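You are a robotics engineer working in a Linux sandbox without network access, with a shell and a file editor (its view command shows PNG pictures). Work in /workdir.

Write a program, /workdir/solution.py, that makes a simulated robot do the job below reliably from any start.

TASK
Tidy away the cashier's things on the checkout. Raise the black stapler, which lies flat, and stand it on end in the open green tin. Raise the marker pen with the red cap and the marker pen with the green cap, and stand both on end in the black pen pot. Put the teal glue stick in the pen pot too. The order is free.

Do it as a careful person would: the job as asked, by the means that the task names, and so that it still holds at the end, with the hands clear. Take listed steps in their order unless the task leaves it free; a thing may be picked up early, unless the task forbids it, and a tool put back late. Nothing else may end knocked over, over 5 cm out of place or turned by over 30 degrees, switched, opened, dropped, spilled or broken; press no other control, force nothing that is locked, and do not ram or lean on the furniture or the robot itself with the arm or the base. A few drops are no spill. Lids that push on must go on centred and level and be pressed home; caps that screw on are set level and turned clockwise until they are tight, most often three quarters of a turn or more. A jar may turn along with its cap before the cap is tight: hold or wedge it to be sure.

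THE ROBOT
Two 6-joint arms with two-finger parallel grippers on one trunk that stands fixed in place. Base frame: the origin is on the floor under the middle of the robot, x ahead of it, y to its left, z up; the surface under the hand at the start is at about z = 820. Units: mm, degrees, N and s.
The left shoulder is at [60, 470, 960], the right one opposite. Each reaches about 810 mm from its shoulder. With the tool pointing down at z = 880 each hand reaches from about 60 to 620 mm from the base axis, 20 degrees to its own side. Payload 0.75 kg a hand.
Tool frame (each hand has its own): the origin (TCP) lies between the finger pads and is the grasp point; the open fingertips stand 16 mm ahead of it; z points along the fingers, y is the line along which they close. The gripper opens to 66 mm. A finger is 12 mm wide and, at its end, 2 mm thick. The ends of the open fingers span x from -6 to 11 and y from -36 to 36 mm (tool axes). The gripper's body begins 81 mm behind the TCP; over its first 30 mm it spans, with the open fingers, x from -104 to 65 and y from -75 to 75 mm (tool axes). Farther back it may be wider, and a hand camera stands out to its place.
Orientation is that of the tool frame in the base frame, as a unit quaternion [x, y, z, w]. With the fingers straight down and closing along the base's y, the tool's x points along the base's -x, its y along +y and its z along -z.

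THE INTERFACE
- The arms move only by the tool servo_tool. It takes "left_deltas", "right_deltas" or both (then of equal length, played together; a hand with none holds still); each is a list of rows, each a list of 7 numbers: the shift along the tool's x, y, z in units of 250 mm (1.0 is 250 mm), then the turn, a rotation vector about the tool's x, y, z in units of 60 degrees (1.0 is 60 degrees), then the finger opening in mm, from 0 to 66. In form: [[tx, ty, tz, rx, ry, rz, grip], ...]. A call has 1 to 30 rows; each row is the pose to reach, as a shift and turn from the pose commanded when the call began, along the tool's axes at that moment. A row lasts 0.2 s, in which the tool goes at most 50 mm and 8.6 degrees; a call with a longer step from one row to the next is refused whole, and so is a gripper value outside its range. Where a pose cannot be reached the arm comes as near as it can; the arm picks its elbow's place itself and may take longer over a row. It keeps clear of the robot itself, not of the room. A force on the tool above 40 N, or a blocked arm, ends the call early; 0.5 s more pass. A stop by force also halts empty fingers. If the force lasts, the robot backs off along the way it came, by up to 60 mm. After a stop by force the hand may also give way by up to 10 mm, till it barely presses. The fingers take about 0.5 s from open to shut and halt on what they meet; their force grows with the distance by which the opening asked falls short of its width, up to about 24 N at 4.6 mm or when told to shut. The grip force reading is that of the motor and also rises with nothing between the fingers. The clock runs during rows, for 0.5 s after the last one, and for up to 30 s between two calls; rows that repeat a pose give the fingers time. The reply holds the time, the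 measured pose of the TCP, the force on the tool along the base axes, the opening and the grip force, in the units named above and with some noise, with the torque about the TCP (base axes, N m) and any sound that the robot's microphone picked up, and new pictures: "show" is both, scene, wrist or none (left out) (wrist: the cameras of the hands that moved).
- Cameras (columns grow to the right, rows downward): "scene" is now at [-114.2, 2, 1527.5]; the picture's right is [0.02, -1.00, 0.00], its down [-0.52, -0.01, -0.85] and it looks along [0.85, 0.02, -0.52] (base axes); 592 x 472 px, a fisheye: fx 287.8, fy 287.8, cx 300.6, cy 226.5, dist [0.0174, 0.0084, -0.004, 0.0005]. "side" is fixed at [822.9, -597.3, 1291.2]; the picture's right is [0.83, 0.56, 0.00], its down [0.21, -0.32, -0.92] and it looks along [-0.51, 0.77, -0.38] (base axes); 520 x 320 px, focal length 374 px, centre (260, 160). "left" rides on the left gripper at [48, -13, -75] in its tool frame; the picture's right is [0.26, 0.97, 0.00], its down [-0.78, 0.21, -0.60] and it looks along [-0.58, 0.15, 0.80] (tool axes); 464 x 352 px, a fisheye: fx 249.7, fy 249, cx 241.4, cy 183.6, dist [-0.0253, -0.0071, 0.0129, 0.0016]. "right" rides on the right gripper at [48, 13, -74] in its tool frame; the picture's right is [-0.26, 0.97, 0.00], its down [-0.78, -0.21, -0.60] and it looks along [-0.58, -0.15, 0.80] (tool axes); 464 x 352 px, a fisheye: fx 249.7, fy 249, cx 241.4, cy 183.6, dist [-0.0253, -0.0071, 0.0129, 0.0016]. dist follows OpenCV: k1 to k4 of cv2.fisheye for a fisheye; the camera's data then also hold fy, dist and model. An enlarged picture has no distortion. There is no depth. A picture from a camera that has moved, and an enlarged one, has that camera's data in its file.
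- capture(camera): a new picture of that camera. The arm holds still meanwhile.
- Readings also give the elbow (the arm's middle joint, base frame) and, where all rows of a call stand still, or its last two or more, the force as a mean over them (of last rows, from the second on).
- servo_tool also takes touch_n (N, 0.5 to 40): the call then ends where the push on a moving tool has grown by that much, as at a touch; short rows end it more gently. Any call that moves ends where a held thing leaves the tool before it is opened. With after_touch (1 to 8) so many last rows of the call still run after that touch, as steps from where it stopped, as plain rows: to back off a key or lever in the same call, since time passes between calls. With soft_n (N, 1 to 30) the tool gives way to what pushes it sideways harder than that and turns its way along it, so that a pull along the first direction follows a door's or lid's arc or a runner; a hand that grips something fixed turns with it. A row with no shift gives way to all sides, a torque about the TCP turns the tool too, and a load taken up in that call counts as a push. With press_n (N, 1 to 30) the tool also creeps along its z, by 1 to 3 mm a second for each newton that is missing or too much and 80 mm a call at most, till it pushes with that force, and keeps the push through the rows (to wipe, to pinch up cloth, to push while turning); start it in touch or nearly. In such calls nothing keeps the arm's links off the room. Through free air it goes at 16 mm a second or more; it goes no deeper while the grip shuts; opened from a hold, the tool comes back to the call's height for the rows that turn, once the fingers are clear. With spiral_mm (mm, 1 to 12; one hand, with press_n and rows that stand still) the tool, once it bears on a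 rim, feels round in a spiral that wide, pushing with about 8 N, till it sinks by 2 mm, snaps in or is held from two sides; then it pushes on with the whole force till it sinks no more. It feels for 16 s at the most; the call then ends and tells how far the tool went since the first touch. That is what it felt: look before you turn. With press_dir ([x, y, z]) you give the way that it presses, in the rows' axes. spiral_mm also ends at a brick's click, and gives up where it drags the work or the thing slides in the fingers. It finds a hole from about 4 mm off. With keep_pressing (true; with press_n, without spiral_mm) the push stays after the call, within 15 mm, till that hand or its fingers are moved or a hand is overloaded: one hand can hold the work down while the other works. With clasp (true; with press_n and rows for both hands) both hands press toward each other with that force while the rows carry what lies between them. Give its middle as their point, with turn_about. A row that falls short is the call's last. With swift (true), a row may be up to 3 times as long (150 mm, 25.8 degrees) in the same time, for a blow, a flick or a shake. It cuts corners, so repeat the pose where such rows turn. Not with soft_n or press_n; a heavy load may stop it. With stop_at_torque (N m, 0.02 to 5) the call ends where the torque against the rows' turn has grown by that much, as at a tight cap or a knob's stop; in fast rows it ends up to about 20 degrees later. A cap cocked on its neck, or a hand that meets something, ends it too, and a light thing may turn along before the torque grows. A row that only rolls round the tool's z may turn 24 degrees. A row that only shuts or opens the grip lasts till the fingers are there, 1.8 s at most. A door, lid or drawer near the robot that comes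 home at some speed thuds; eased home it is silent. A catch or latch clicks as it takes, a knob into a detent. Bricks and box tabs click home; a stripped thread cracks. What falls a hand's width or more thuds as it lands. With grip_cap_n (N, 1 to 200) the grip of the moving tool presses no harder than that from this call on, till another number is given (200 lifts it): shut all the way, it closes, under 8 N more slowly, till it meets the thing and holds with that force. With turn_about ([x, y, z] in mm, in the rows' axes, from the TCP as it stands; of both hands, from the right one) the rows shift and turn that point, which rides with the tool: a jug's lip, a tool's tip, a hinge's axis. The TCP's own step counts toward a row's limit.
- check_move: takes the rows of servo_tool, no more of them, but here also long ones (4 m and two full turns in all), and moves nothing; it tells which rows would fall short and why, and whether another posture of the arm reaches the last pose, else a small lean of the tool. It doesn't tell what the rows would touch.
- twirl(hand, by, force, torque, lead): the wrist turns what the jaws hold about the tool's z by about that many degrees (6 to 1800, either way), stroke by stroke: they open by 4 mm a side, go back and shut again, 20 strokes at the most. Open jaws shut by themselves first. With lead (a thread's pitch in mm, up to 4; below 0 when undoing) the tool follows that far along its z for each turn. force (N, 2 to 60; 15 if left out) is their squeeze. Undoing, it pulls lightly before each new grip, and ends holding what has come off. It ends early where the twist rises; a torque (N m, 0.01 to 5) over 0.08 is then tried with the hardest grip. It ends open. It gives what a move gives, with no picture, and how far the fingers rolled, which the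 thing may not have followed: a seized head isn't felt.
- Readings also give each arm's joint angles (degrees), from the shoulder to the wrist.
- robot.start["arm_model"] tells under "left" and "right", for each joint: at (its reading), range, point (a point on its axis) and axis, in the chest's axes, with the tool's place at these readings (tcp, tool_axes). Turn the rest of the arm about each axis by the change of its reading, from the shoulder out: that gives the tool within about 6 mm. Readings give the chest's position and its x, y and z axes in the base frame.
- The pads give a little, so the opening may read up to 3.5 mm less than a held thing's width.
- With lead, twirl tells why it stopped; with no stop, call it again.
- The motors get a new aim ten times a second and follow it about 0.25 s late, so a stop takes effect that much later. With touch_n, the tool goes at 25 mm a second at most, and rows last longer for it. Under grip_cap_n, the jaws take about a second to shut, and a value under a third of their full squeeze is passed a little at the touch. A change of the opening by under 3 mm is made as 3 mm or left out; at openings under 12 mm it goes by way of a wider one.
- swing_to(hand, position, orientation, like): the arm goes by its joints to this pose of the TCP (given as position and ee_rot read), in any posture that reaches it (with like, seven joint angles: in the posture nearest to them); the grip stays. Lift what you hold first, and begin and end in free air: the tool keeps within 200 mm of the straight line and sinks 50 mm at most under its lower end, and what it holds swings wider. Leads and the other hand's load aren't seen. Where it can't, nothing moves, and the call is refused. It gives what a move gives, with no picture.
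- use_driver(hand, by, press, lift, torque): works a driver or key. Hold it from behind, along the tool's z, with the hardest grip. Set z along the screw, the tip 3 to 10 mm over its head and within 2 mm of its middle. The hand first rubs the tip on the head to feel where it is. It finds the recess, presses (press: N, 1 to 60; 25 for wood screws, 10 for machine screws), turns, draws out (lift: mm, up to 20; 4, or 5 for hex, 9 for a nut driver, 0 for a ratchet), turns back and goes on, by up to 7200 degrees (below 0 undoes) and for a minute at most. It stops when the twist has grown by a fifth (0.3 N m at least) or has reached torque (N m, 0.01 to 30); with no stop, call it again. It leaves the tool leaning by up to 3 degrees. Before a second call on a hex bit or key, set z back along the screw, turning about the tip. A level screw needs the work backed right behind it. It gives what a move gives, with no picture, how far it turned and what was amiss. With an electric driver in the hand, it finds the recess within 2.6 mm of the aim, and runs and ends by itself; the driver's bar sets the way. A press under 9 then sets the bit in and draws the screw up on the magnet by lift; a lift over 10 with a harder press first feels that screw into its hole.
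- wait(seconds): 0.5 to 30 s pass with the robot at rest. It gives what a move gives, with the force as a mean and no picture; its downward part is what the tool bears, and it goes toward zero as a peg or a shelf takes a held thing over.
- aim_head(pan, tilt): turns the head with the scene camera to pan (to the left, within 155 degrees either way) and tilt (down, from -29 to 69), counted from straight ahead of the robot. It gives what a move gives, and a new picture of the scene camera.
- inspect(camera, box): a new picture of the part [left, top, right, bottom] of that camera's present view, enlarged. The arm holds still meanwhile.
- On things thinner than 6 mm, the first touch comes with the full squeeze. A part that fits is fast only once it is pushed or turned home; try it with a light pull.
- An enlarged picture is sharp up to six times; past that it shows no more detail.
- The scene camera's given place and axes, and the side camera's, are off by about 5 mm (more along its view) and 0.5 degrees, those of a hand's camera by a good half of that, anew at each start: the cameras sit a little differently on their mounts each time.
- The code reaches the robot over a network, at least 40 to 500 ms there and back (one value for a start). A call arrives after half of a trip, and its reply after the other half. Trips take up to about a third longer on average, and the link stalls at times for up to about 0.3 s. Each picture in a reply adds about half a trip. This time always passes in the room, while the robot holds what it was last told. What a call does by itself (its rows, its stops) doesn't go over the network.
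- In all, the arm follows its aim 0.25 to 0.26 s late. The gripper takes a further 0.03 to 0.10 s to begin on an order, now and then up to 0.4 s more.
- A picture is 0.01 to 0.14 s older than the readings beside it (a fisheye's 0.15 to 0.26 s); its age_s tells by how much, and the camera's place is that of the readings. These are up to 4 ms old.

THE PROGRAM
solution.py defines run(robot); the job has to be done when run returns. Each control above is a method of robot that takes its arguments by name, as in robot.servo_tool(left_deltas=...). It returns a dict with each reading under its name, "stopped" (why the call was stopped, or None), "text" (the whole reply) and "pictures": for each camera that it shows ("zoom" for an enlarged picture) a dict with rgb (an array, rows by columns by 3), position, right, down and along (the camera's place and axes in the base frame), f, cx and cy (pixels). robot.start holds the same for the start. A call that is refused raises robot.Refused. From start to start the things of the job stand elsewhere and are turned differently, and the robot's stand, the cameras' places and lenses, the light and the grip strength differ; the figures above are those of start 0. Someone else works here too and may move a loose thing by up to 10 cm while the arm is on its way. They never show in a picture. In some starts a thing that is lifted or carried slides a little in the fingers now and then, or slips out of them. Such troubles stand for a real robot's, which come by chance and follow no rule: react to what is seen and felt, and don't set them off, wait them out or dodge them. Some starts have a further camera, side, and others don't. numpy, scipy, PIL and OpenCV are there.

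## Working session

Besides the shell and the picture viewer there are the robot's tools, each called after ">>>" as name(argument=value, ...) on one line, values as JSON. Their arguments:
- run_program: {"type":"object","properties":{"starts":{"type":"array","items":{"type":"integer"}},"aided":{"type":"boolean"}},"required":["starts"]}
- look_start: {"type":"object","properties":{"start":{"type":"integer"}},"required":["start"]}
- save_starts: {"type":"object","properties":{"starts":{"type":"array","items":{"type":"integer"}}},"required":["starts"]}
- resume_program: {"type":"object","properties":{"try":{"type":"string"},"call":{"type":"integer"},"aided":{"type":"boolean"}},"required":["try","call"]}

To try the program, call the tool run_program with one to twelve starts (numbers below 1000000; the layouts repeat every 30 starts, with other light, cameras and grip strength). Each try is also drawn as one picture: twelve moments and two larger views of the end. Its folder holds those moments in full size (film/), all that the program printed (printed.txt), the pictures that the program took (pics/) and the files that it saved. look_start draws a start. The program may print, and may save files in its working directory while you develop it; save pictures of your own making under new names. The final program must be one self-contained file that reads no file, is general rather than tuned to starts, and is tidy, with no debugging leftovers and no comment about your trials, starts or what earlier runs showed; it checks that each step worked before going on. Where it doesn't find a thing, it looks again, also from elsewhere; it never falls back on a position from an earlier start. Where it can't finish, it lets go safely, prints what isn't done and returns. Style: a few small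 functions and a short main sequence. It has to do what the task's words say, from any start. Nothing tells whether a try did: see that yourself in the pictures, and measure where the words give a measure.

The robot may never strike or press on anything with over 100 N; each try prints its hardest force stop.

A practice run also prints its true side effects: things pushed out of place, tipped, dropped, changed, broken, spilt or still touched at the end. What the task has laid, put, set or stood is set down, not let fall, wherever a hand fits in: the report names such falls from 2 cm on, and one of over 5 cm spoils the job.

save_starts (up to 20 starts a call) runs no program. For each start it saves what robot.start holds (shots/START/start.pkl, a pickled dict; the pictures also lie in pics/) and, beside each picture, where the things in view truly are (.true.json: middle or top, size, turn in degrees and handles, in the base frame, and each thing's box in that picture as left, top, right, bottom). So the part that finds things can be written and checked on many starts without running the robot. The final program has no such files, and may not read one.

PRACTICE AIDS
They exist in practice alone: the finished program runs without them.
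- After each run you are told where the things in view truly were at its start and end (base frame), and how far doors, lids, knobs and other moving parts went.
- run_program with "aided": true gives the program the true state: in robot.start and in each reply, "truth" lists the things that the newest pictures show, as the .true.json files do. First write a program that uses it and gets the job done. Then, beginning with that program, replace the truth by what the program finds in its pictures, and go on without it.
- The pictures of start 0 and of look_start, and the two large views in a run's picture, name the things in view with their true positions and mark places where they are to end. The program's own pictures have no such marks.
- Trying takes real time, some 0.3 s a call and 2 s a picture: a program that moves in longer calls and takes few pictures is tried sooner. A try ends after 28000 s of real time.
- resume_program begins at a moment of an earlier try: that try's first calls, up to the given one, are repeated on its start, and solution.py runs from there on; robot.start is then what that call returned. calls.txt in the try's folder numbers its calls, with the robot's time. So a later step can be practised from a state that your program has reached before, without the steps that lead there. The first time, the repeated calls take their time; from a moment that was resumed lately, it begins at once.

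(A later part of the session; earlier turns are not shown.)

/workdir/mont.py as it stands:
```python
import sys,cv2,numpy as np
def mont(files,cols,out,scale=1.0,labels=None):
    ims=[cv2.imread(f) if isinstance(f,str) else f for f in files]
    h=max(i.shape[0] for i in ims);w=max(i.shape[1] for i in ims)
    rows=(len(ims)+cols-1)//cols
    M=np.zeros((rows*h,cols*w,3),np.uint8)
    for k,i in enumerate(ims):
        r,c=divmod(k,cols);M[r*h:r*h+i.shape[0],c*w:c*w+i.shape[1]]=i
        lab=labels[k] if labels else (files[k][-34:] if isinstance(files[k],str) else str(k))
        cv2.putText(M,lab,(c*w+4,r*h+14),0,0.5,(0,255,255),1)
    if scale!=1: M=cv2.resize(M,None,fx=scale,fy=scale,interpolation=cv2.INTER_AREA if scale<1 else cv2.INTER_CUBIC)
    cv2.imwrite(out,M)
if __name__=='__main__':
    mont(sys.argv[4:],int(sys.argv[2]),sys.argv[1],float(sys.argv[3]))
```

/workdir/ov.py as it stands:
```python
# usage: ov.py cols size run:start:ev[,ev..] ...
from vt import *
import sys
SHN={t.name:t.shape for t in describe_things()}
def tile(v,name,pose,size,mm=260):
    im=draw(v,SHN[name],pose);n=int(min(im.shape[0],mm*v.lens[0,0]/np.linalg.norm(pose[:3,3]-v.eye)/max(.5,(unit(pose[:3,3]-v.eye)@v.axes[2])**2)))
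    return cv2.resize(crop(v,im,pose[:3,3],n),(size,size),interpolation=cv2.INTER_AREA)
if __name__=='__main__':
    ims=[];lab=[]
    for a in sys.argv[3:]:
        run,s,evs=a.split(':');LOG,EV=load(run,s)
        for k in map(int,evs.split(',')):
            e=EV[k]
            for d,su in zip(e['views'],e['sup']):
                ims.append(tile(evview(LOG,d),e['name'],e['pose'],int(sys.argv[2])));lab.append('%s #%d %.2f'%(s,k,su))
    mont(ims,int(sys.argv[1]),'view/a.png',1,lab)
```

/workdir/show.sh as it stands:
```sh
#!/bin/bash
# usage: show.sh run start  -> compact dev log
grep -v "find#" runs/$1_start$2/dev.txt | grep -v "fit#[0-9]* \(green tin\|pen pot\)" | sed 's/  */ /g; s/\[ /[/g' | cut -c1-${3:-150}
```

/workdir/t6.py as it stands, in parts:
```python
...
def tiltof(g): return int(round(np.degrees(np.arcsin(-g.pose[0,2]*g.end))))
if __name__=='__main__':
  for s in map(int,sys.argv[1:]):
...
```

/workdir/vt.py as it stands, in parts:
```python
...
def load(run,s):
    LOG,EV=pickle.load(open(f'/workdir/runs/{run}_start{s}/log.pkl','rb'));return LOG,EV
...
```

>>> run_program(starts=[0,1,2,6,9,10,11,12,19,22], aided=true)

```text
start 0: the program ran to its end; ended at 388 s after 254 calls; force stops 0; side effects: none; picture: runs/016_start0/film.png
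truly, at the start (base frame, mm): stapler middle [484.0, 264.0, 836.0], turned 57.0 degrees; marker pen middle [370.0, 255.0, 829.0], turned -82.0 degrees; pot of pens top [436.0, -7.0, 824.0], turned 14.0 degrees; marker pen middle [591.0, -138.0, 829.0], turned -95.0 degrees; glue stick middle [432.0, -165.0, 868.0], turned -113.0 degrees; pen pot middle [436.0, -7.0, 869.0], turned 14.0 degrees; stapler arm middle [485.0, 265.0, 861.0], turned to -0.0 degrees (shut 0.0, open 9.0); coffee tin middle [590.0, 9.0, 875.0], turned -69.0 degrees
truly, at the end (base frame, mm): stapler middle [601.0, -5.0, 927.0], turned 143.0 degrees; grounds tin top [592.0, 8.0, 824.0], turned -69.0 degrees; marker pen middle [356.0, 283.0, 828.0], turned -84.0 degrees; pot of pens top [430.0, -10.0, 824.0], turned 15.0 degrees; marker pen middle [419.0, 9.0, 892.0], turned -10.0 degrees; glue stick middle [433.0, -22.0, 872.0], turned -104.0 degrees; snowman figure middle [628.0, 585.0, 987.0], turned 1.0 degrees; food tin middle [592.0, -549.0, 875.0], turned -69.0 degrees; shoe polish jar middle [593.0, 467.0, 857.0], turned 1.0 degrees; tea box middle [609.0, -418.0, 860.0], turned -77.0 degrees
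truly, parts that move: stapler arm turns from 0 (shut) to 9 (open) degrees: -0 at the start, -0 to 0.1 on the way, -0 at the end; checkout second drawer slides from 0 (shut) to 640 (open) mm: 0 at the start, 0 to 0 on the way, 0 at the end; checkout first door turns from 0 (shut) to 100 (open) degrees: 0 at the start, 0 to 0 on the way, 0 at the end
red marker: the pen pot is out of sight
green marker: the green marker is not to be made out in the hand
green marker: the green marker is not to be made out in the hand
Not done: the green marker is not in the pen pot.

start 1: the program ran to its end; ended at 398 s after 248 calls; force stops 0; side effects: none; picture: runs/016_start1/film.png
truly, at the start (base frame, mm): stapler middle [455.0, -13.0, 836.0], turned -65.0 degrees; marker pen middle [328.0, 211.0, 829.0], turned -67.0 degrees; pot of pens top [325.0, -79.0, 824.0], turned 95.0 degrees; marker pen middle [515.0, -270.0, 829.0], turned 39.0 degrees; glue stick middle [414.0, -401.0, 868.0], turned 144.0 degrees; pen pot middle [325.0, -79.0, 869.0], turned 95.0 degrees; stapler arm middle [456.0, -14.0, 861.0], turned to -0.0 degrees (shut 0.0, open 9.0); coffee tin middle [632.0, -48.0, 875.0], turned 170.0 degrees; pepper sauce bottle middle [606.0, -384.0, 902.0], turned -94.0 degrees
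truly, at the end (base frame, mm): stapler middle [649.0, -46.0, 925.0], turned -42.0 degrees; marker pen middle [356.0, -79.0, 897.0], turned -101.0 degrees; pot of pens top [329.0, -80.0, 824.0], turned 99.0 degrees; marker pen middle [334.0, -101.0, 891.0], turned 83.0 degrees; glue stick middle [329.0, -59.0, 872.0], turned 164.0 degrees; tea box middle [567.0, -502.0, 860.0], turned -82.0 degrees; food tin middle [537.0, -630.0, 875.0], turned -74.0 degrees; pepper sauce bottle middle [606.0, -384.0, 902.0], turned -94.0 degrees; snowman figure middle [686.0, 495.0, 987.0], turned -4.0 degrees
truly, parts that move: stapler arm turns from 0 (shut) to 9 (open) degrees: -0 at the start, -0 to 0.3 on the way, -0 at the end; checkout second drawer slides from 0 (shut) to 640 (open) mm: 0 at the start, 0 to 0 on the way, 0 at the end; checkout first door turns from 0 (shut) to 100 (open) degrees: 0 at the start, 0 to 0 on the way, 0 at the end
stapler: it is not where it was

start 2: the program ran to its end; ended at 385 s after 235 calls; force stops 0; side effects: none; picture: runs/016_start2/film.png
truly, at the start (base frame, mm): stapler middle [396.0, 14.0, 836.0], turned 166.0 degrees; grounds tin top [703.0, -170.0, 824.0], turned -148.0 degrees; marker pen middle [312.0, 169.0, 829.0], turned 124.0 degrees; pot of pens top [435.0, -174.0, 824.0], turned -55.0 degrees; marker pen middle [562.0, -170.0, 829.0], turned -70.0 degrees; glue stick middle [591.0, -434.0, 868.0], turned 28.0 degrees; snowman figure middle [601.0, 446.0, 987.0], turned 6.0 degrees; pen pot middle [435.0, -174.0, 869.0], turned -55.0 degrees; shoe polish jar middle [576.0, 325.0, 857.0], turned 6.0 degrees; stapler arm middle [394.0, 14.0, 861.0], turned to -0.0 degrees (shut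 0.0, open 9.0); pepper sauce bottle middle [686.0, -433.0, 902.0], turned -84.0 degrees
truly, at the end (base frame, mm): stapler middle [704.0, -154.0, 925.0], turned 142.0 degrees; grounds tin top [703.0, -170.0, 824.0], turned -148.0 degrees; marker pen middle [453.0, -172.0, 892.0], turned 173.0 degrees; pot of pens top [435.0, -174.0, 824.0], turned -55.0 degrees; marker pen middle [431.0, -154.0, 891.0], turned 90.0 degrees; glue stick middle [402.0, -5.0, 868.0], turned 107.0 degrees; snowman figure middle [601.0, 446.0, 987.0], turned 6.0 degrees; pen pot middle [435.0, -174.0, 869.0], turned -55.0 degrees; shoe polish jar middle [576.0, 325.0, 857.0], turned 6.0 degrees
truly, parts that move: stapler arm turns from 0 (shut) to 9 (open) degrees: -0 at the start, -0 to -0 on the way, -0 at the end; checkout first door turns from 0 (shut) to 100 (open) degrees: 0 at the start, 0 to 0 on the way, 0 at the end; checkout second drawer slides from 0 (shut) to 640 (open) mm: 0 at the start, 0 to 0 on the way, 0 at the end
glue stick: the glue stick cannot go in as it is held
glue stick: the glue stick is not to be made out in the hand
Not done: the glue stick is not in the pen pot.

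start 6: the program ran to its end; ended at 230 s after 174 calls; force stops 0; side effects: pot of pens tipped; pot of pens was pushed out of place; pot of pens was dropped, not set down; picture: runs/016_start6/film.png
truly, at the start (base frame, mm): stapler middle [363.0, 77.0, 836.0], turned -119.0 degrees; marker pen middle [381.0, 209.0, 829.0], turned -156.0 degrees; pot of pens top [336.0, -70.0, 824.0], turned -176.0 degrees; marker pen middle [454.0, -219.0, 829.0], turned 72.0 degrees; glue stick middle [387.0, -334.0, 868.0], turned -175.0 degrees; stapler arm middle [363.0, 76.0, 861.0], turned to -0.0 degrees (shut 0.0, open 9.0); pen pot middle [336.0, -70.0, 869.0], turned -176.0 degrees; coffee tin middle [621.0, 18.0, 875.0], turned -144.0 degrees; pepper sauce bottle middle [582.0, -324.0, 902.0], turned -88.0 degrees
truly, at the end (base frame, mm): stapler middle [639.0, 12.0, 926.0], turned -175.0 degrees; marker pen middle [381.0, 209.0, 829.0], turned -156.0 degrees; pot of pens top [452.0, -272.0, 859.0], turned -133.0 degrees; marker pen middle [511.0, -223.0, 828.0], turned 155.0 degrees; glue stick middle [493.0, -316.0, 835.0], turned -133.0 degrees; snowman figure middle [568.0, 559.0, 987.0], turned 2.0 degrees; shoe polish jar middle [534.0, 440.0, 857.0], turned 2.0 degrees; pen pot middle [485.0, -302.0, 859.0], turned -133.0 degrees; food tin middle [539.0, -576.0, 875.0], turned -68.0 degrees; tea box middle [556.0, -445.0, 860.0], turned -76.0 degrees; pepper sauce bottle middle [584.0, -325.0, 902.0], turned -86.0 degrees; food tin middle [562.0, -675.0, 875.0], turned -88.0 degrees
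truly, parts that move: stapler arm turns from 0 (shut) to 9 (open) degrees: -0 at the start, -0 to 0.1 on the way, -0 at the end; checkout second drawer slides from 0 (shut) to 640 (open) mm: 0 at the start, 0 to 0 on the way, 0 at the end
glue stick: stopped in row 1 (right hand): the held thing left the tool
glue stick: it or its container is not to be seen
red marker: it or its container is not to be seen
red marker: it or its container is not to be seen
green marker: it or its container is not to be seen
green marker: it or its container is not to be seen
Not done: the glue stick is not in the pen pot.
Not done: the red marker is not in the pen pot.
Not done: the green marker is not in the pen pot.

start 9: the program ran to its end; ended at 331 s after 220 calls; force stops 0; side effects: none; picture: runs/016_start9/film.png
truly, at the start (base frame, mm): stapler middle [443.0, 61.0, 836.0], turned -155.0 degrees; marker pen middle [427.0, 334.0, 829.0], turned 132.0 degrees; pot of pens top [297.0, -75.0, 824.0], turned -52.0 degrees; marker pen middle [464.0, -140.0, 829.0], turned 149.0 degrees; glue stick middle [517.0, -250.0, 868.0], turned 161.0 degrees; pen pot middle [297.0, -75.0, 869.0], turned -52.0 degrees; stapler arm middle [442.0, 61.0, 861.0], turned to -0.0 degrees (shut 0.0, open 9.0); coffee tin middle [595.0, 31.0, 875.0], turned 4.0 degrees; pepper sauce bottle middle [582.0, -322.0, 902.0], turned -93.0 degrees
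truly, at the end (base frame, mm): stapler middle [318.0, 194.0, 836.0], turned -99.0 degrees; marker pen middle [464.0, 218.0, 830.0], turned -141.0 degrees; pot of pens top [296.0, -78.0, 824.0], turned -51.0 degrees; marker pen middle [292.0, -97.0, 892.0], turned 76.0 degrees; glue stick middle [286.0, -60.0, 872.0], turned -150.0 degrees; food tin middle [521.0, -569.0, 875.0], turned -73.0 degrees; stapler arm middle [318.0, 192.0, 861.0], turned to -0.0 degrees (shut 0.0, open 9.0); tea box middle [547.0, -441.0, 860.0], turned -81.0 degrees; snowman figure middle [633.0, 560.0, 987.0], turned -3.0 degrees; shoe polish jar middle [590.0, 444.0, 857.0], turned -3.0 degrees; pepper sauce bottle middle [582.0, -322.0, 902.0], turned -93.0 degrees; food tin middle [537.0, -670.0, 875.0], turned -93.0 degrees
truly, parts that move: stapler arm turns from 0 (shut) to 9 (open) degrees: -0 at the start, -0 to 0.6 on the way, -0 at the end; checkout second drawer slides from 0 (shut) to 640 (open) mm: 0 at the start, 0 to 0 on the way, 0 at the end; checkout first door turns from 0 (shut) to 100 (open) degrees: 0 at the start, 0 to 0 on the way, 0 at the end
stapler: the stapler cannot go in as it is held
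stapler: the stapler cannot go in as it is held
green marker: it is not where it was
green marker: the green marker is not to be made out in the hand
Not done: the stapler is not in the green tin.
Not done: the green marker is not in the pen pot.

start 10: the program ran to its end; ended at 337 s after 239 calls; force stops 1, the hardest at 53 N; side effects: none; picture: runs/016_start10/film.png
truly, at the start (base frame, mm): stapler middle [419.0, 53.0, 836.0], turned -155.0 degrees; grounds tin top [641.0, -94.0, 824.0], turned -132.0 degrees; marker pen middle [334.0, 353.0, 829.0], turned -97.0 degrees; pot of pens top [452.0, -60.0, 824.0], turned 149.0 degrees; marker pen middle [475.0, -166.0, 829.0], turned -152.0 degrees; glue stick middle [418.0, -290.0, 868.0], turned 142.0 degrees; stapler arm middle [418.0, 53.0, 861.0], turned to -0.0 degrees (shut 0.0, open 9.0); pen pot middle [452.0, -60.0, 869.0], turned 149.0 degrees; pepper sauce bottle middle [610.0, -336.0, 902.0], turned -88.0 degrees; coffee tin middle [641.0, -94.0, 875.0], turned -132.0 degrees
truly, at the end (base frame, mm): stapler middle [641.0, -77.0, 925.0], turned 146.0 degrees; grounds tin top [641.0, -94.0, 824.0], turned -132.0 degrees; marker pen middle [336.0, 381.0, 829.0], turned -95.0 degrees; pot of pens top [452.0, -60.0, 824.0], turned 149.0 degrees; marker pen middle [446.0, -43.0, 892.0], turned 60.0 degrees; glue stick middle [356.0, 92.0, 868.0], turned 158.0 degrees; snowman figure middle [591.0, 547.0, 987.0], turned 2.0 degrees; shoe polish jar middle [557.0, 428.0, 857.0], turned 2.0 degrees; food tin middle [569.0, -587.0, 875.0], turned -68.0 degrees; tea box middle [584.0, -457.0, 860.0], turned -76.0 degrees; pepper sauce bottle middle [610.0, -336.0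, 902.0], turned -88.0 degrees
truly, parts that move: stapler arm turns from 0 (shut) to 9 (open) degrees: -0 at the start, -0 to -0 on the way, -0 at the end; checkout second drawer slides from 0 (shut) to 640 (open) mm: 0 at the start, 0 to 0 on the way, 0 at the end
glue stick: the glue stick cannot go in as it is held
glue stick: the glue stick cannot go in as it is held
green marker: stopped in row 5 (left hand): the held thing left the tool
green marker: stopped in row 1 (left hand): the force on the tool passed its limit at 53 N (the readings are from after the stop)
Not done: the glue stick is not in the pen pot.
Not done: the green marker is not in the pen pot.

start 11: the program ran to its end; ended at 430 s after 241 calls; force stops 0; side effects: none; picture: runs/016_start11/film.png
truly, at the start (base frame, mm): stapler middle [433.0, 173.0, 836.0], turned 153.0 degrees; marker pen middle [503.0, 319.0, 829.0], turned -81.0 degrees; pot of pens top [284.0, -114.0, 824.0], turned 102.0 degrees; marker pen middle [505.0, -170.0, 829.0], turned 22.0 degrees; glue stick middle [511.0, -247.0, 868.0], turned 0.0 degrees; pen pot middle [284.0, -114.0, 869.0], turned 102.0 degrees; stapler arm middle [432.0, 173.0, 861.0], turned to -0.0 degrees (shut 0.0, open 9.0); coffee tin middle [480.0, 8.0, 875.0], turned 120.0 degrees; pepper sauce bottle middle [590.0, -334.0, 902.0], turned -93.0 degrees
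truly, at the end (base frame, mm): stapler middle [314.0, 19.0, 836.0], turned 108.0 degrees; grounds tin top [457.0, 14.0, 824.0], turned 122.0 degrees; marker pen middle [540.0, 315.0, 829.0], turned -76.0 degrees; pot of pens top [297.0, -109.0, 824.0], turned 103.0 degrees; marker pen middle [308.0, -122.0, 891.0], turned 117.0 degrees; glue stick middle [310.0, -98.0, 872.0], turned 121.0 degrees; food tin middle [526.0, -581.0, 875.0], turned -73.0 degrees; tea box middle [553.0, -452.0, 860.0], turned -81.0 degrees; snowman figure middle [652.0, 547.0, 987.0], turned -3.0 degrees; pepper sauce bottle middle [590.0, -334.0, 902.0], turned -93.0 degrees; food tin middle [540.0, -682.0, 875.0], turned -93.0 degrees; shoe polish jar middle [607.0, 431.0, 857.0], turned -3.0 degrees
truly, parts that move: stapler arm turns from 0 (shut) to 9 (open) degrees: -0 at the start, -0 to 0.2 on the way, -0 at the end; checkout first door turns from 0 (shut) to 100 (open) degrees: 0 at the start, 0 to 0 on the way, 0 at the end; checkout second drawer slides from 0 (shut) to 640 (open) mm: 0 at the start, 0 to 0 on the way, 0 at the end
green marker: the green marker is not to be made out in the hand
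green marker: the green marker is not to be made out in the hand
Not done: the green marker is not in the pen pot.

start 12: the program ran to its end; ended at 337 s after 194 calls; force stops 0; side effects: none; picture: runs/016_start12/film.png
truly, at the start (base frame, mm): stapler middle [359.0, 62.0, 836.0], turned 24.0 degrees; marker pen middle [414.0, 280.0, 829.0], turned 109.0 degrees; pot of pens top [329.0, -69.0, 824.0], turned 31.0 degrees; marker pen middle [449.0, -145.0, 829.0], turned 63.0 degrees; glue stick middle [380.0, -377.0, 868.0], turned 154.0 degrees; stapler arm middle [360.0, 62.0, 861.0], turned to -0.0 degrees (shut 0.0, open 9.0); pen pot middle [329.0, -69.0, 869.0], turned 31.0 degrees
truly, at the end (base frame, mm): stapler middle [416.0, 112.0, 836.0], turned 39.0 degrees; marker pen middle [341.0, -59.0, 892.0], turned -119.0 degrees; pot of pens top [330.0, -75.0, 824.0], turned 32.0 degrees; marker pen middle [317.0, -61.0, 891.0], turned 149.0 degrees; glue stick middle [343.0, -96.0, 872.0], turned -158.0 degrees; food tin middle [518.0, -618.0, 875.0], turned -75.0 degrees; tea box middle [550.0, -490.0, 860.0], turned -83.0 degrees; pepper sauce bottle middle [590.0, -373.0, 902.0], turned -95.0 degrees; snowman figure middle [681.0, 505.0, 987.0], turned -5.0 degrees; food tin middle [529.0, -719.0, 875.0], turned -95.0 degrees
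truly, parts that move: stapler arm turns from 0 (shut) to 9 (open) degrees: -0 at the start, -0 to 1.4 on the way, -0 at the end; checkout first door turns from 0 (shut) to 100 (open) degrees: 0 at the start, 0 to 0 on the way, 0 at the end; checkout second drawer slides from 0 (shut) to 640 (open) mm: 0 at the start, 0 to 0 on the way, 0 at the end
stapler: neither hand finds a way
stapler: neither hand finds a way
Not done: the stapler is not in the green tin.

start 19: the program ran to its end; ended at 532 s after 304 calls; force stops 0; side effects: none; picture: runs/016_start19/film.png
truly, at the start (base frame, mm): stapler middle [421.0, 69.0, 836.0], turned 161.0 degrees; marker pen middle [405.0, 251.0, 829.0], turned 43.0 degrees; pot of pens top [438.0, -126.0, 824.0], turned 173.0 degrees; marker pen middle [486.0, -274.0, 829.0], turned 107.0 degrees; glue stick middle [567.0, -273.0, 868.0], turned -87.0 degrees; stapler arm middle [420.0, 69.0, 861.0], turned to -0.0 degrees (shut 0.0, open 9.0); pen pot middle [438.0, -126.0, 869.0], turned 173.0 degrees; coffee tin middle [628.0, -122.0, 875.0], turned 177.0 degrees
truly, at the end (base frame, mm): stapler middle [644.0, -125.0, 925.0], turned -58.0 degrees; marker pen middle [481.0, 86.0, 829.0], turned -20.0 degrees; pot of pens top [439.0, -126.0, 824.0], turned 173.0 degrees; marker pen middle [428.0, -141.0, 892.0], turned 20.0 degrees; glue stick middle [456.0, -110.0, 872.0], turned -53.0 degrees; snowman figure middle [601.0, 501.0, 987.0], turned 4.0 degrees; shoe polish jar middle [571.0, 381.0, 857.0], turned 4.0 degrees
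truly, parts that move: stapler arm turns from 0 (shut) to 9 (open) degrees: -0 at the start, -0 to -0 on the way, -0 at the end; checkout first door turns from 0 (shut) to 100 (open) degrees: 0 at the start, 0 to 0 on the way, 0 at the end; checkout second drawer slides from 0 (shut) to 640 (open) mm: 0 at the start, 0 to 0 on the way, 0 at the end
glue stick: the glue stick is not to be made out in the hand
green marker: the green marker is not to be made out in the hand
green marker: the green marker is not to be made out in the hand
Not done: the green marker is not in the pen pot.

start 22: the program ran to its end; ended at 551 s after 316 calls; force stops 4, the hardest at 40 N; side effects: marker was dropped, not set down; picture: runs/016_start22/film.png
truly, at the start (base frame, mm): stapler middle [411.0, 58.0, 836.0], turned 106.0 degrees; marker pen middle [574.0, 293.0, 829.0], turned 97.0 degrees; pot of pens top [447.0, -84.0, 824.0], turned 95.0 degrees; marker pen middle [631.0, -247.0, 829.0], turned 116.0 degrees; glue stick middle [467.0, -342.0, 868.0], turned 169.0 degrees; stapler arm middle [411.0, 60.0, 861.0], turned to -0.0 degrees (shut 0.0, open 9.0); pen pot middle [447.0, -84.0, 869.0], turned 95.0 degrees; coffee tin middle [609.0, -70.0, 875.0], turned 154.0 degrees
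truly, at the end (base frame, mm): stapler middle [623.0, -62.0, 926.0], turned 92.0 degrees; marker pen middle [593.0, 324.0, 829.0], turned 97.0 degrees; pot of pens top [446.0, -84.0, 824.0], turned 96.0 degrees; marker pen middle [397.0, 62.0, 829.0], turned -82.0 degrees; glue stick middle [478.0, -360.0, 868.0], turned 157.0 degrees
truly, parts that move: stapler arm turns from 0 (shut) to 9 (open) degrees: -0 at the start, -0 to -0 on the way, -0 at the end; checkout first door turns from 0 (shut) to 100 (open) degrees: 0 at the start, 0 to 0 on the way, 0 at the end; checkout second drawer slides from 0 (shut) to 640 (open) mm: 0 at the start, 0 to 0 on the way, 0 at the end
stopped in row 4 (left hand): the force on the tool passed its limit at 40 N (the readings are from after the stop)
stopped in row 4 (left hand): the force on the tool passed its limit at 40 N (the readings are from after the stop)
stopped in row 4 (left hand): the force on the tool passed its limit at 40 N (the readings are from after the stop)
stapler: stopped in row 2 (left hand): the force on the tool passed its limit at 40 N (the readings are from after the stop)
stapler: it or its container is not to be seen
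glue stick: the glue stick cannot go in as it is held
glue stick: the glue stick cannot go in as it is held
red marker: the fingers missed it
red marker: stopped in row 18 (right hand): the held thing left the tool
green marker: stopped in row 6 (left hand): the held thing left the tool
green marker: the pen pot is out of sight
Not done: the stapler is not in the green tin.
Not done: the glue stick is not in the pen pot.
Not done: the red marker is not in the pen pot.
Not done: the green marker is not in the pen pot.
```

```bash
cd /workdir && cat > st.py <<'E'
from vt import *
import sys
def near(truth,pose):
    c=[t for t in truth if 'centre' in t]
    return min(c,key=lambda t:np.linalg.norm(pose[:3,3]-t['centre'])) if c else None
def stereo(EV): return [k for k,e in enumerate(EV) if e['kind']=='fit' and len(e['views'])==2]
def starts(run): return sorted(int(p.split('start')[-1]) for p in glob.glob(f'/workdir/runs/{run}_start*'))
if __name__=='__main__':
  for s in starts(sys.argv[1]):
    LOG,EV=load(sys.argv[1],s);row=[];last=None
    for k in stereo(EV):
        e=EV[k];n=e['name'][:3]
        row.append(('\n   '+n if n!=last else '')+' #%d[%d%d|%d%d]'%(k,*[max(0,10*x) for x in(EV[k-2]['sup'][0],EV[k-1]['sup'][0],*e['sup'])]));last=n
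    print(s,''.join(row).replace('\n   ',' ; '))
E
python st.py 016
```

```text
0  ; sta #17[65|67] #20[55|65] ; glu #33[47|53] #36[36|53] ; red #62[46|65] #65[46|65] ; gre #80[47|60] #95[47|61]
1  ; sta #35[77|67] #38[77|67] #41[66|56] #44[66|66] ; glu #57[57|76] #60[47|76] ; red #74[57|77] #77[56|77] #80[56|77] ; gre #95[53|76] #98[43|63]
2  ; sta #17[77|76] #20[67|66] #23[66|67] ; glu #36[46|35] #49[47|33] #52[47|42] ; red #65[46|76] #68[47|75] #71[46|66] ; gre #85[46|78] #88[45|64]
6  ; sta #17[77|67] #20[66|86] #23[66|76] ; glu #36[35|86] #39[46|88] #42[46|88]
9  ; sta #17[76|74] #29[76|66] ; glu #41[57|86] #44[46|87] ; red #57[66|78] #60[66|68] #63[55|68] ; gre #88[55|51]
10  ; sta #17[54|86] #20[64|96] #23[55|86] ; glu #36[55|77] #49[55|67] ; red #62[55|76] #65[55|76]
11  ; sta #17[86|67] #20[86|67] #23[76|67] ; glu #36[48|37] #39[58|37] #42[47|36] ; red #56[56|78] #59[56|78] #62[57|78] #65[56|78] ; gre #80[44|80] #95[45|70]
12  ; glu #40[36|55] #43[46|56] #46[45|56] ; red #59[35|67] #62[35|78] #65[35|77] ; gre #79[46|75] #82[46|44]
19  ; sta #26[57|34] #29[47|45] #32[57|35] ; glu #45[56|63] #48[55|22] #61[56|77] #64[45|77] ; red #78[56|65] #81[56|77] #84[55|75] ; gre #99[54|50] #114[44|50]
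22  ; sta #17[57|76] #20[66|94] #23[66|75] #26[65|95] ; glu #63[36|58] #84[37|56] ; gre #161[35|67] #164[35|57]
```

```bash
cd /workdir && python ov.py 6 240 016:0:80,33 016:11:80,36 016:19:99,48,26 016:2:49 016:9:88 016:6:42 016:1:98 016:11:23
```

```text
(no output)
```

View /workdir/view/a.png

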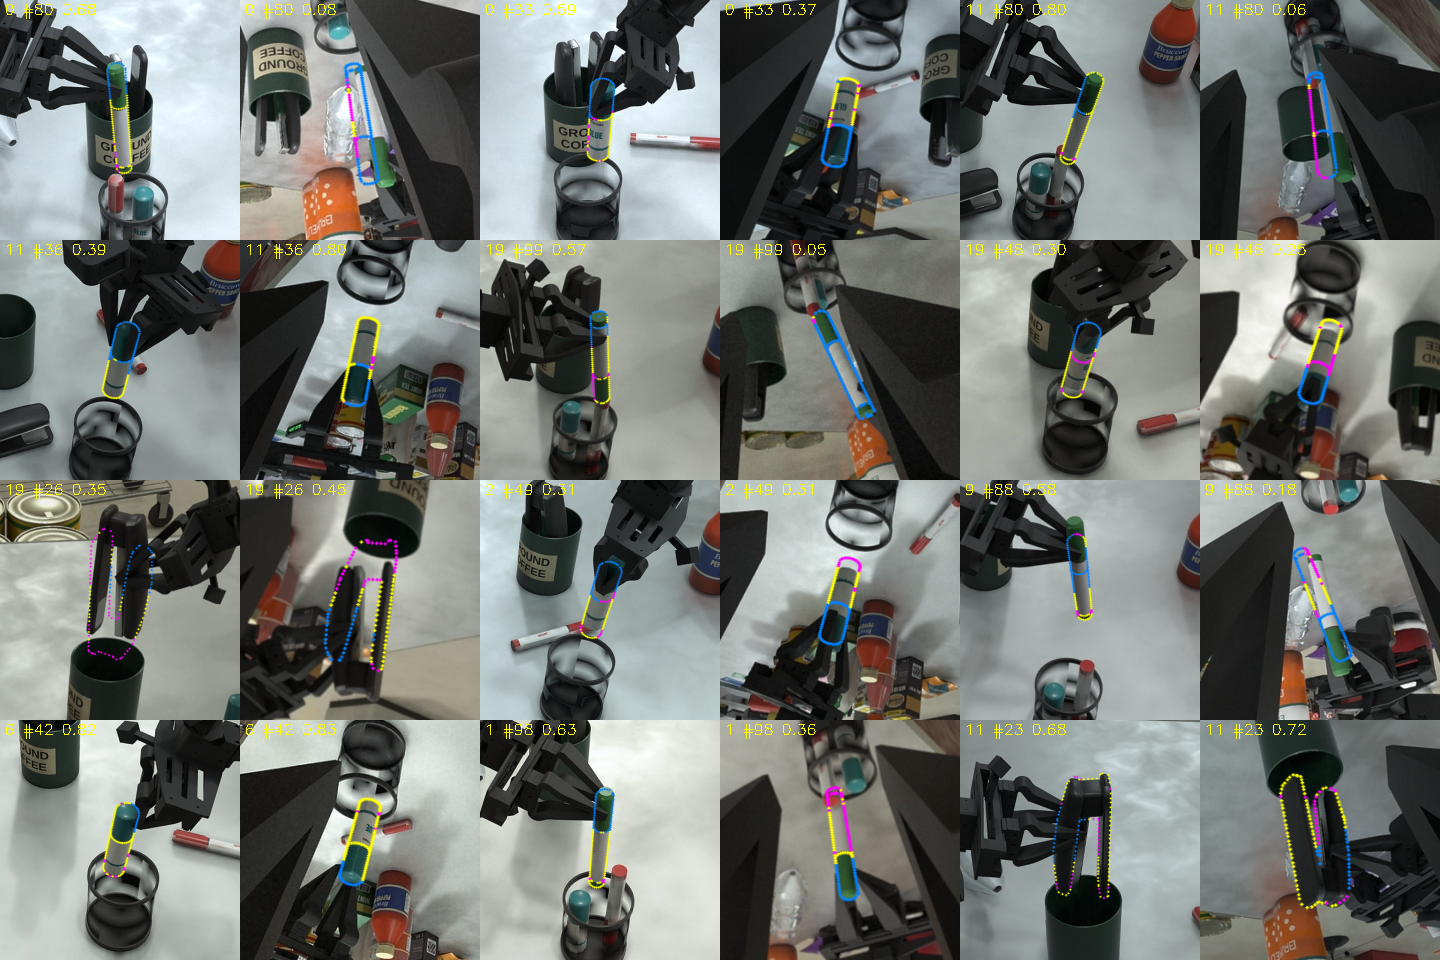

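```bash
cd /workdir && cat > tr.py <<'E'
# truth trace: tr.py run start from to name...
from vt import *
import sys
LOG,EV=load(sys.argv[1],sys.argv[2])
for i in range(int(sys.argv[3]),int(sys.argv[4])+1):
    e=LOG[i-1]
    if e['name']=='inspect': continue
    h=e['kw'].get('hand') or ('left' if 'left_deltas' in e['kw'] else 'right');r=e['r']
    print(i,r['clock'],h[0],len(e['kw'].get(h+'_deltas',[])),np.round(r[h+'_position']).astype(int),'w',r[h+'_gripper_width'],'F',np.round(r[h+'_wrist_force']).astype(int),[l for l in r['text'].split('\n') if 'sound' in l])
E
./show.sh 016 6 | awk '/PLAN/{on=($4=="glue")} on' | head -24;  ./show.sh 016 11 | awk '/PLAN/{on=($4=="stapler")} on' | tail -12; python tr.py 016 11 48 62
```

```text
 91.9 c67 PLAN#31 glue stick right cost 1.1 e+1 s36 t84 A [105. 108. -1.] 5.2s
 108.6 c69 fit#32 glue stick d [-5. 8.3 -7.6] rot [2. 1.6 -2. ] sup [0.98] err [-3. 3.7 -7.1] tilt 0 yaw -175.0
 111.0 c70 settle r n 1 goal [393.3 -350.7 948.1] err [1. -0.2 1.1] rot 0.3 e2 0.07 F [2.3, -0.4, 6.9] w 54.0
 111.0 c71 fit#33 glue stick d [2. -3.3 -0.8] rot [-0.8 -0.1 0.2] sup [0.75] err [-1. 0.3 -7.8] tilt 0 yaw -175.0
 112.5 c72 settle r n 1 goal [393.7 -350. 920.7] err [-0.5 -0.6 0.9] rot 0.2 e2 0.17 F [2.3, 0.3, 5.9] w 54.0
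 113.6 c73 settle r n 1 goal [392.9 -348.2 909.4] err [0.1 0. 0.2] rot 0.2 e2 0.09 F [2.4, 0.5, 6.9] w 54.0
 114.4 c74 settle r n 1 goal [392.9 -348.2 904.4] err [0.6 0.6 -0.1] rot 0.3 e2 0.07 F [2.7, -0.8, 6.5] w 54.0
 115.2 c75 settle r n 1 goal [392.9 -348.2 901.4] err [-0.4 0.1 -1.3] rot 0.3 e2 -0.07 F [1.9, -1.0, 6.1] w 54.0
 116.2 c76 settle r n 1 goal [392.9 -348.2 898.4] err [-0. 0.5 -0.8] rot 0.2 e2 -0.24 F [0.3, 1.6, 6.0] w 54.0
 117.0 c77 settle r n 1 goal [392.9 -348.2 895.4] err [1. 0.5 0.8] rot 0.4 e2 -0.20 F [2.3, -0.1, 6.5] w 54.0
 118.9 c78 grip r 0 w 21.8 f 32.7
 128.7 c84 fit#36 glue stick d [0.4 5.7 -15.6] rot [-6. -0.8 -0.6] sup [0.87, 0.69] err [2.1 -0.9 0.6] tilt 2 yaw -178.0
 131.7 c85 settle r n 1 goal [334.1 -88.9 1064. ] err [-0.4 -0.2 -0.3] rot 0.4 e2 -2.13 F [13.4, 15.3, 6.9] w 19.0
 131.7 c87 fit#39 glue stick d [-7.4 1.8 4.3] rot [-0.1 -0.9 1.6] sup [0.82, 0.81] err [-3.6 0.1 4.2] tilt 5 yaw 159.0
 134.3 c88 settle r n 1 goal [336.5 -90.7 1021.6] err [0.3 -0.9 0.4] rot 0.3 e2 0.12 F [1.2, 1.4, 6.3] w 19.0
 134.3 c90 fit#42 glue stick d [3. -1.2 -2.6] rot [0.7 0.8 3.4] sup [0.82, 0.83] err [-1.3 -0.4 2. ] tilt 5 yaw 157.0
 136.4 c91 settle r n 1 goal [331.7 -88.5 1024.5] err [0.5 0.4 -1.5] rot 0.2 e2 -2.25 F [12.4, 15.2, 5.2] w 19.0
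 138.2 c92 settle r n 1 goal [331.7 -88.5 996.5] err [-0.1 0.6 0.1] rot 0.4 e2 -0.03 F [2.5, 2.0, 6.6] w 19.0
 140.1 c93 settle r n 1 goal [334.1 -79.3 931.5] err [-1.4 -0.5 -0.5] rot 0.2 e2 0.19 F [2.5, 1.6, 6.5] w 0.0
 141.0 c94 STOP stopped in row 1 (right hand): the held thing left the tool; the commanded pose is now the measured one
 141.0 c94 SETBACK stopped in row 1 (right hand): the held thing left the tool
 143.4 c95 grip r 66 w 64.6 f 0.1
 157.8 c107 inside#47 stapler x [-0.2 -0. -10. ] sup 0.38 err [-36.3 22.5 -0.2] tilt 85 yaw -175.0
 157.8 c114 SETBACK it or its container is not to be seen
 60.4 c37 fit#20 stapler d [-1.6 -0.1 -0.2] rot [-0.3 -0.7 0.1] sup [0.68, 0.74] err [12.2 12.5 0.7] tilt 90 yaw -11.0
 69.1 c42 settle l n 5 goal [482. 23.1 1035.8] err [0.1 1.3 0.5] rot 0.4 e2 -2.76 F [4.7, -3.8, -8.1] w 32.9
 69.1 c44 fit#23 stapler d [2.3 0.1 -0. ] rot [-0.2 1.9 -0.3] sup [0.68, 0.72] err [14.1 12.6 0.4] tilt 89 yaw -28.0
 74.4 c47 settle l n 3 goal [479.1 23.2 1035.4] err [-0.5 0.2 -2. ] rot 0.5 e2 -2.92 F [1.7, -2.8, -10.9] w 32.9
 76.9 c48 settle l n 1 goal [479.1 23.2 1007.4] err [-1.7 0.5 -4.2] rot 0.8 e2 -0.02 F [3.7, -1.1, 3.7] w 32.9
 80.9 c51 settle l n 3 goal [479.3 21.7 966.4] err [-1.2 -0.1 -2.1] rot 0.4 e2 -2.96 F [17.7, -11.1, -9.8] w 32.9
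 85.1 c54 settle l n 3 goal [479.3 21.7 961.4] err [1. -0.6 4.1] rot 0.6 e2 -2.62 F [10.2, -6.2, -10.4] w 32.9
 86.5 c55 settle l n 1 goal [479.3 21.7 958.4] err [0.3 -0.7 -3. ] rot 0.4 e2 -0.33 F [-8.4, 4.9, 1.7] w 32.9
 87.6 c56 settle l n 1 goal [479.3 21.7 955.4] err [-0.2 -0.4 -0.1] rot 0.4 e2 -0.44 F [3.5, -2.4, 3.0] w 32.9
 88.7 c57 settle l n 1 goal [479.3 21.7 952.4] err [-0.3 0.4 0.4] rot 0.2 e2 -0.33 F [2.5, -2.3, 3.0] w 32.9
 90.3 c58 grip l 43 w 42.8 f 0.1
 107.4 c68 inside#26 stapler x [-2.5 -0.1 9.7] sup 0.26 err [138.2 11.2 90.1] tilt 0 yaw 108.0
48 76.9 l 8 [ 477   24 1003] w 32.9 F [ 4 -1  4] []
49 78.6 l 4 [480  22 961] w 32.9 F [ 2 -3  3] []
50 79.8 l 2 [480  22 960] w 32.9 F [ 16 -11  -7] []
51 80.9 l 1 [478  22 964] w 32.9 F [ 18 -11 -10] []
52 82.4 l 3 [477  22 952] w 32.9 F [-12   9   1] []
53 83.9 l 3 [479  21 955] w 32.9 F [  0  -1 -11] []
54 85.1 l 1 [480  21 966] w 32.9 F [ 10  -6 -10] []
55 86.5 l 3 [480  21 955] w 32.9 F [-8  5  2] []
56 87.6 l 1 [479  21 955] w 32.9 F [ 4 -2  3] []
57 88.7 l 1 [479  22 953] w 32.9 F [ 2 -2  3] []
58 90.3 l 3 [479  23 952] w 42.8 F [ 5 -4  2] []
59 92.8 l 8 [ 481   23 1013] w 42.8 F [  0   0 -11] []
60 98.1 l 18 [ 346  304 1147] w 44.1 F [12 -1  8] []
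61 100.7 l 8 [ 262  469 1130] w 44.1 F [ 1 -2  5] []
62 101.8 l 0 [ 261  470 1128] w 44.1 F [5 0 8] []
```

```bash
cd /workdir; ls; wc -l src/*.py
```

```text
H.pkl
an1.py
an2.py
an3.py
an4.py
an5.py
build.sh
core.py
dev.py
devwrap.py
exp1.py
exp2.py
exp3.py
kin.py
lib0.py
lst.py
mont.py
ov.py
pics
runs
shots
show.sh
solution.py
src
st.py
start0
t1.py
t2.py
t3.py
t4.py
t5.py
t6.py
tr.py
view
vt.py
   65 src/10_geometry.py
  132 src/20_shapes.py
  160 src/30_vision.py
   56 src/40_room.py
  168 src/50_arm.py
  187 src/60_plan.py
  246 src/70_job.py
 1014 total
```

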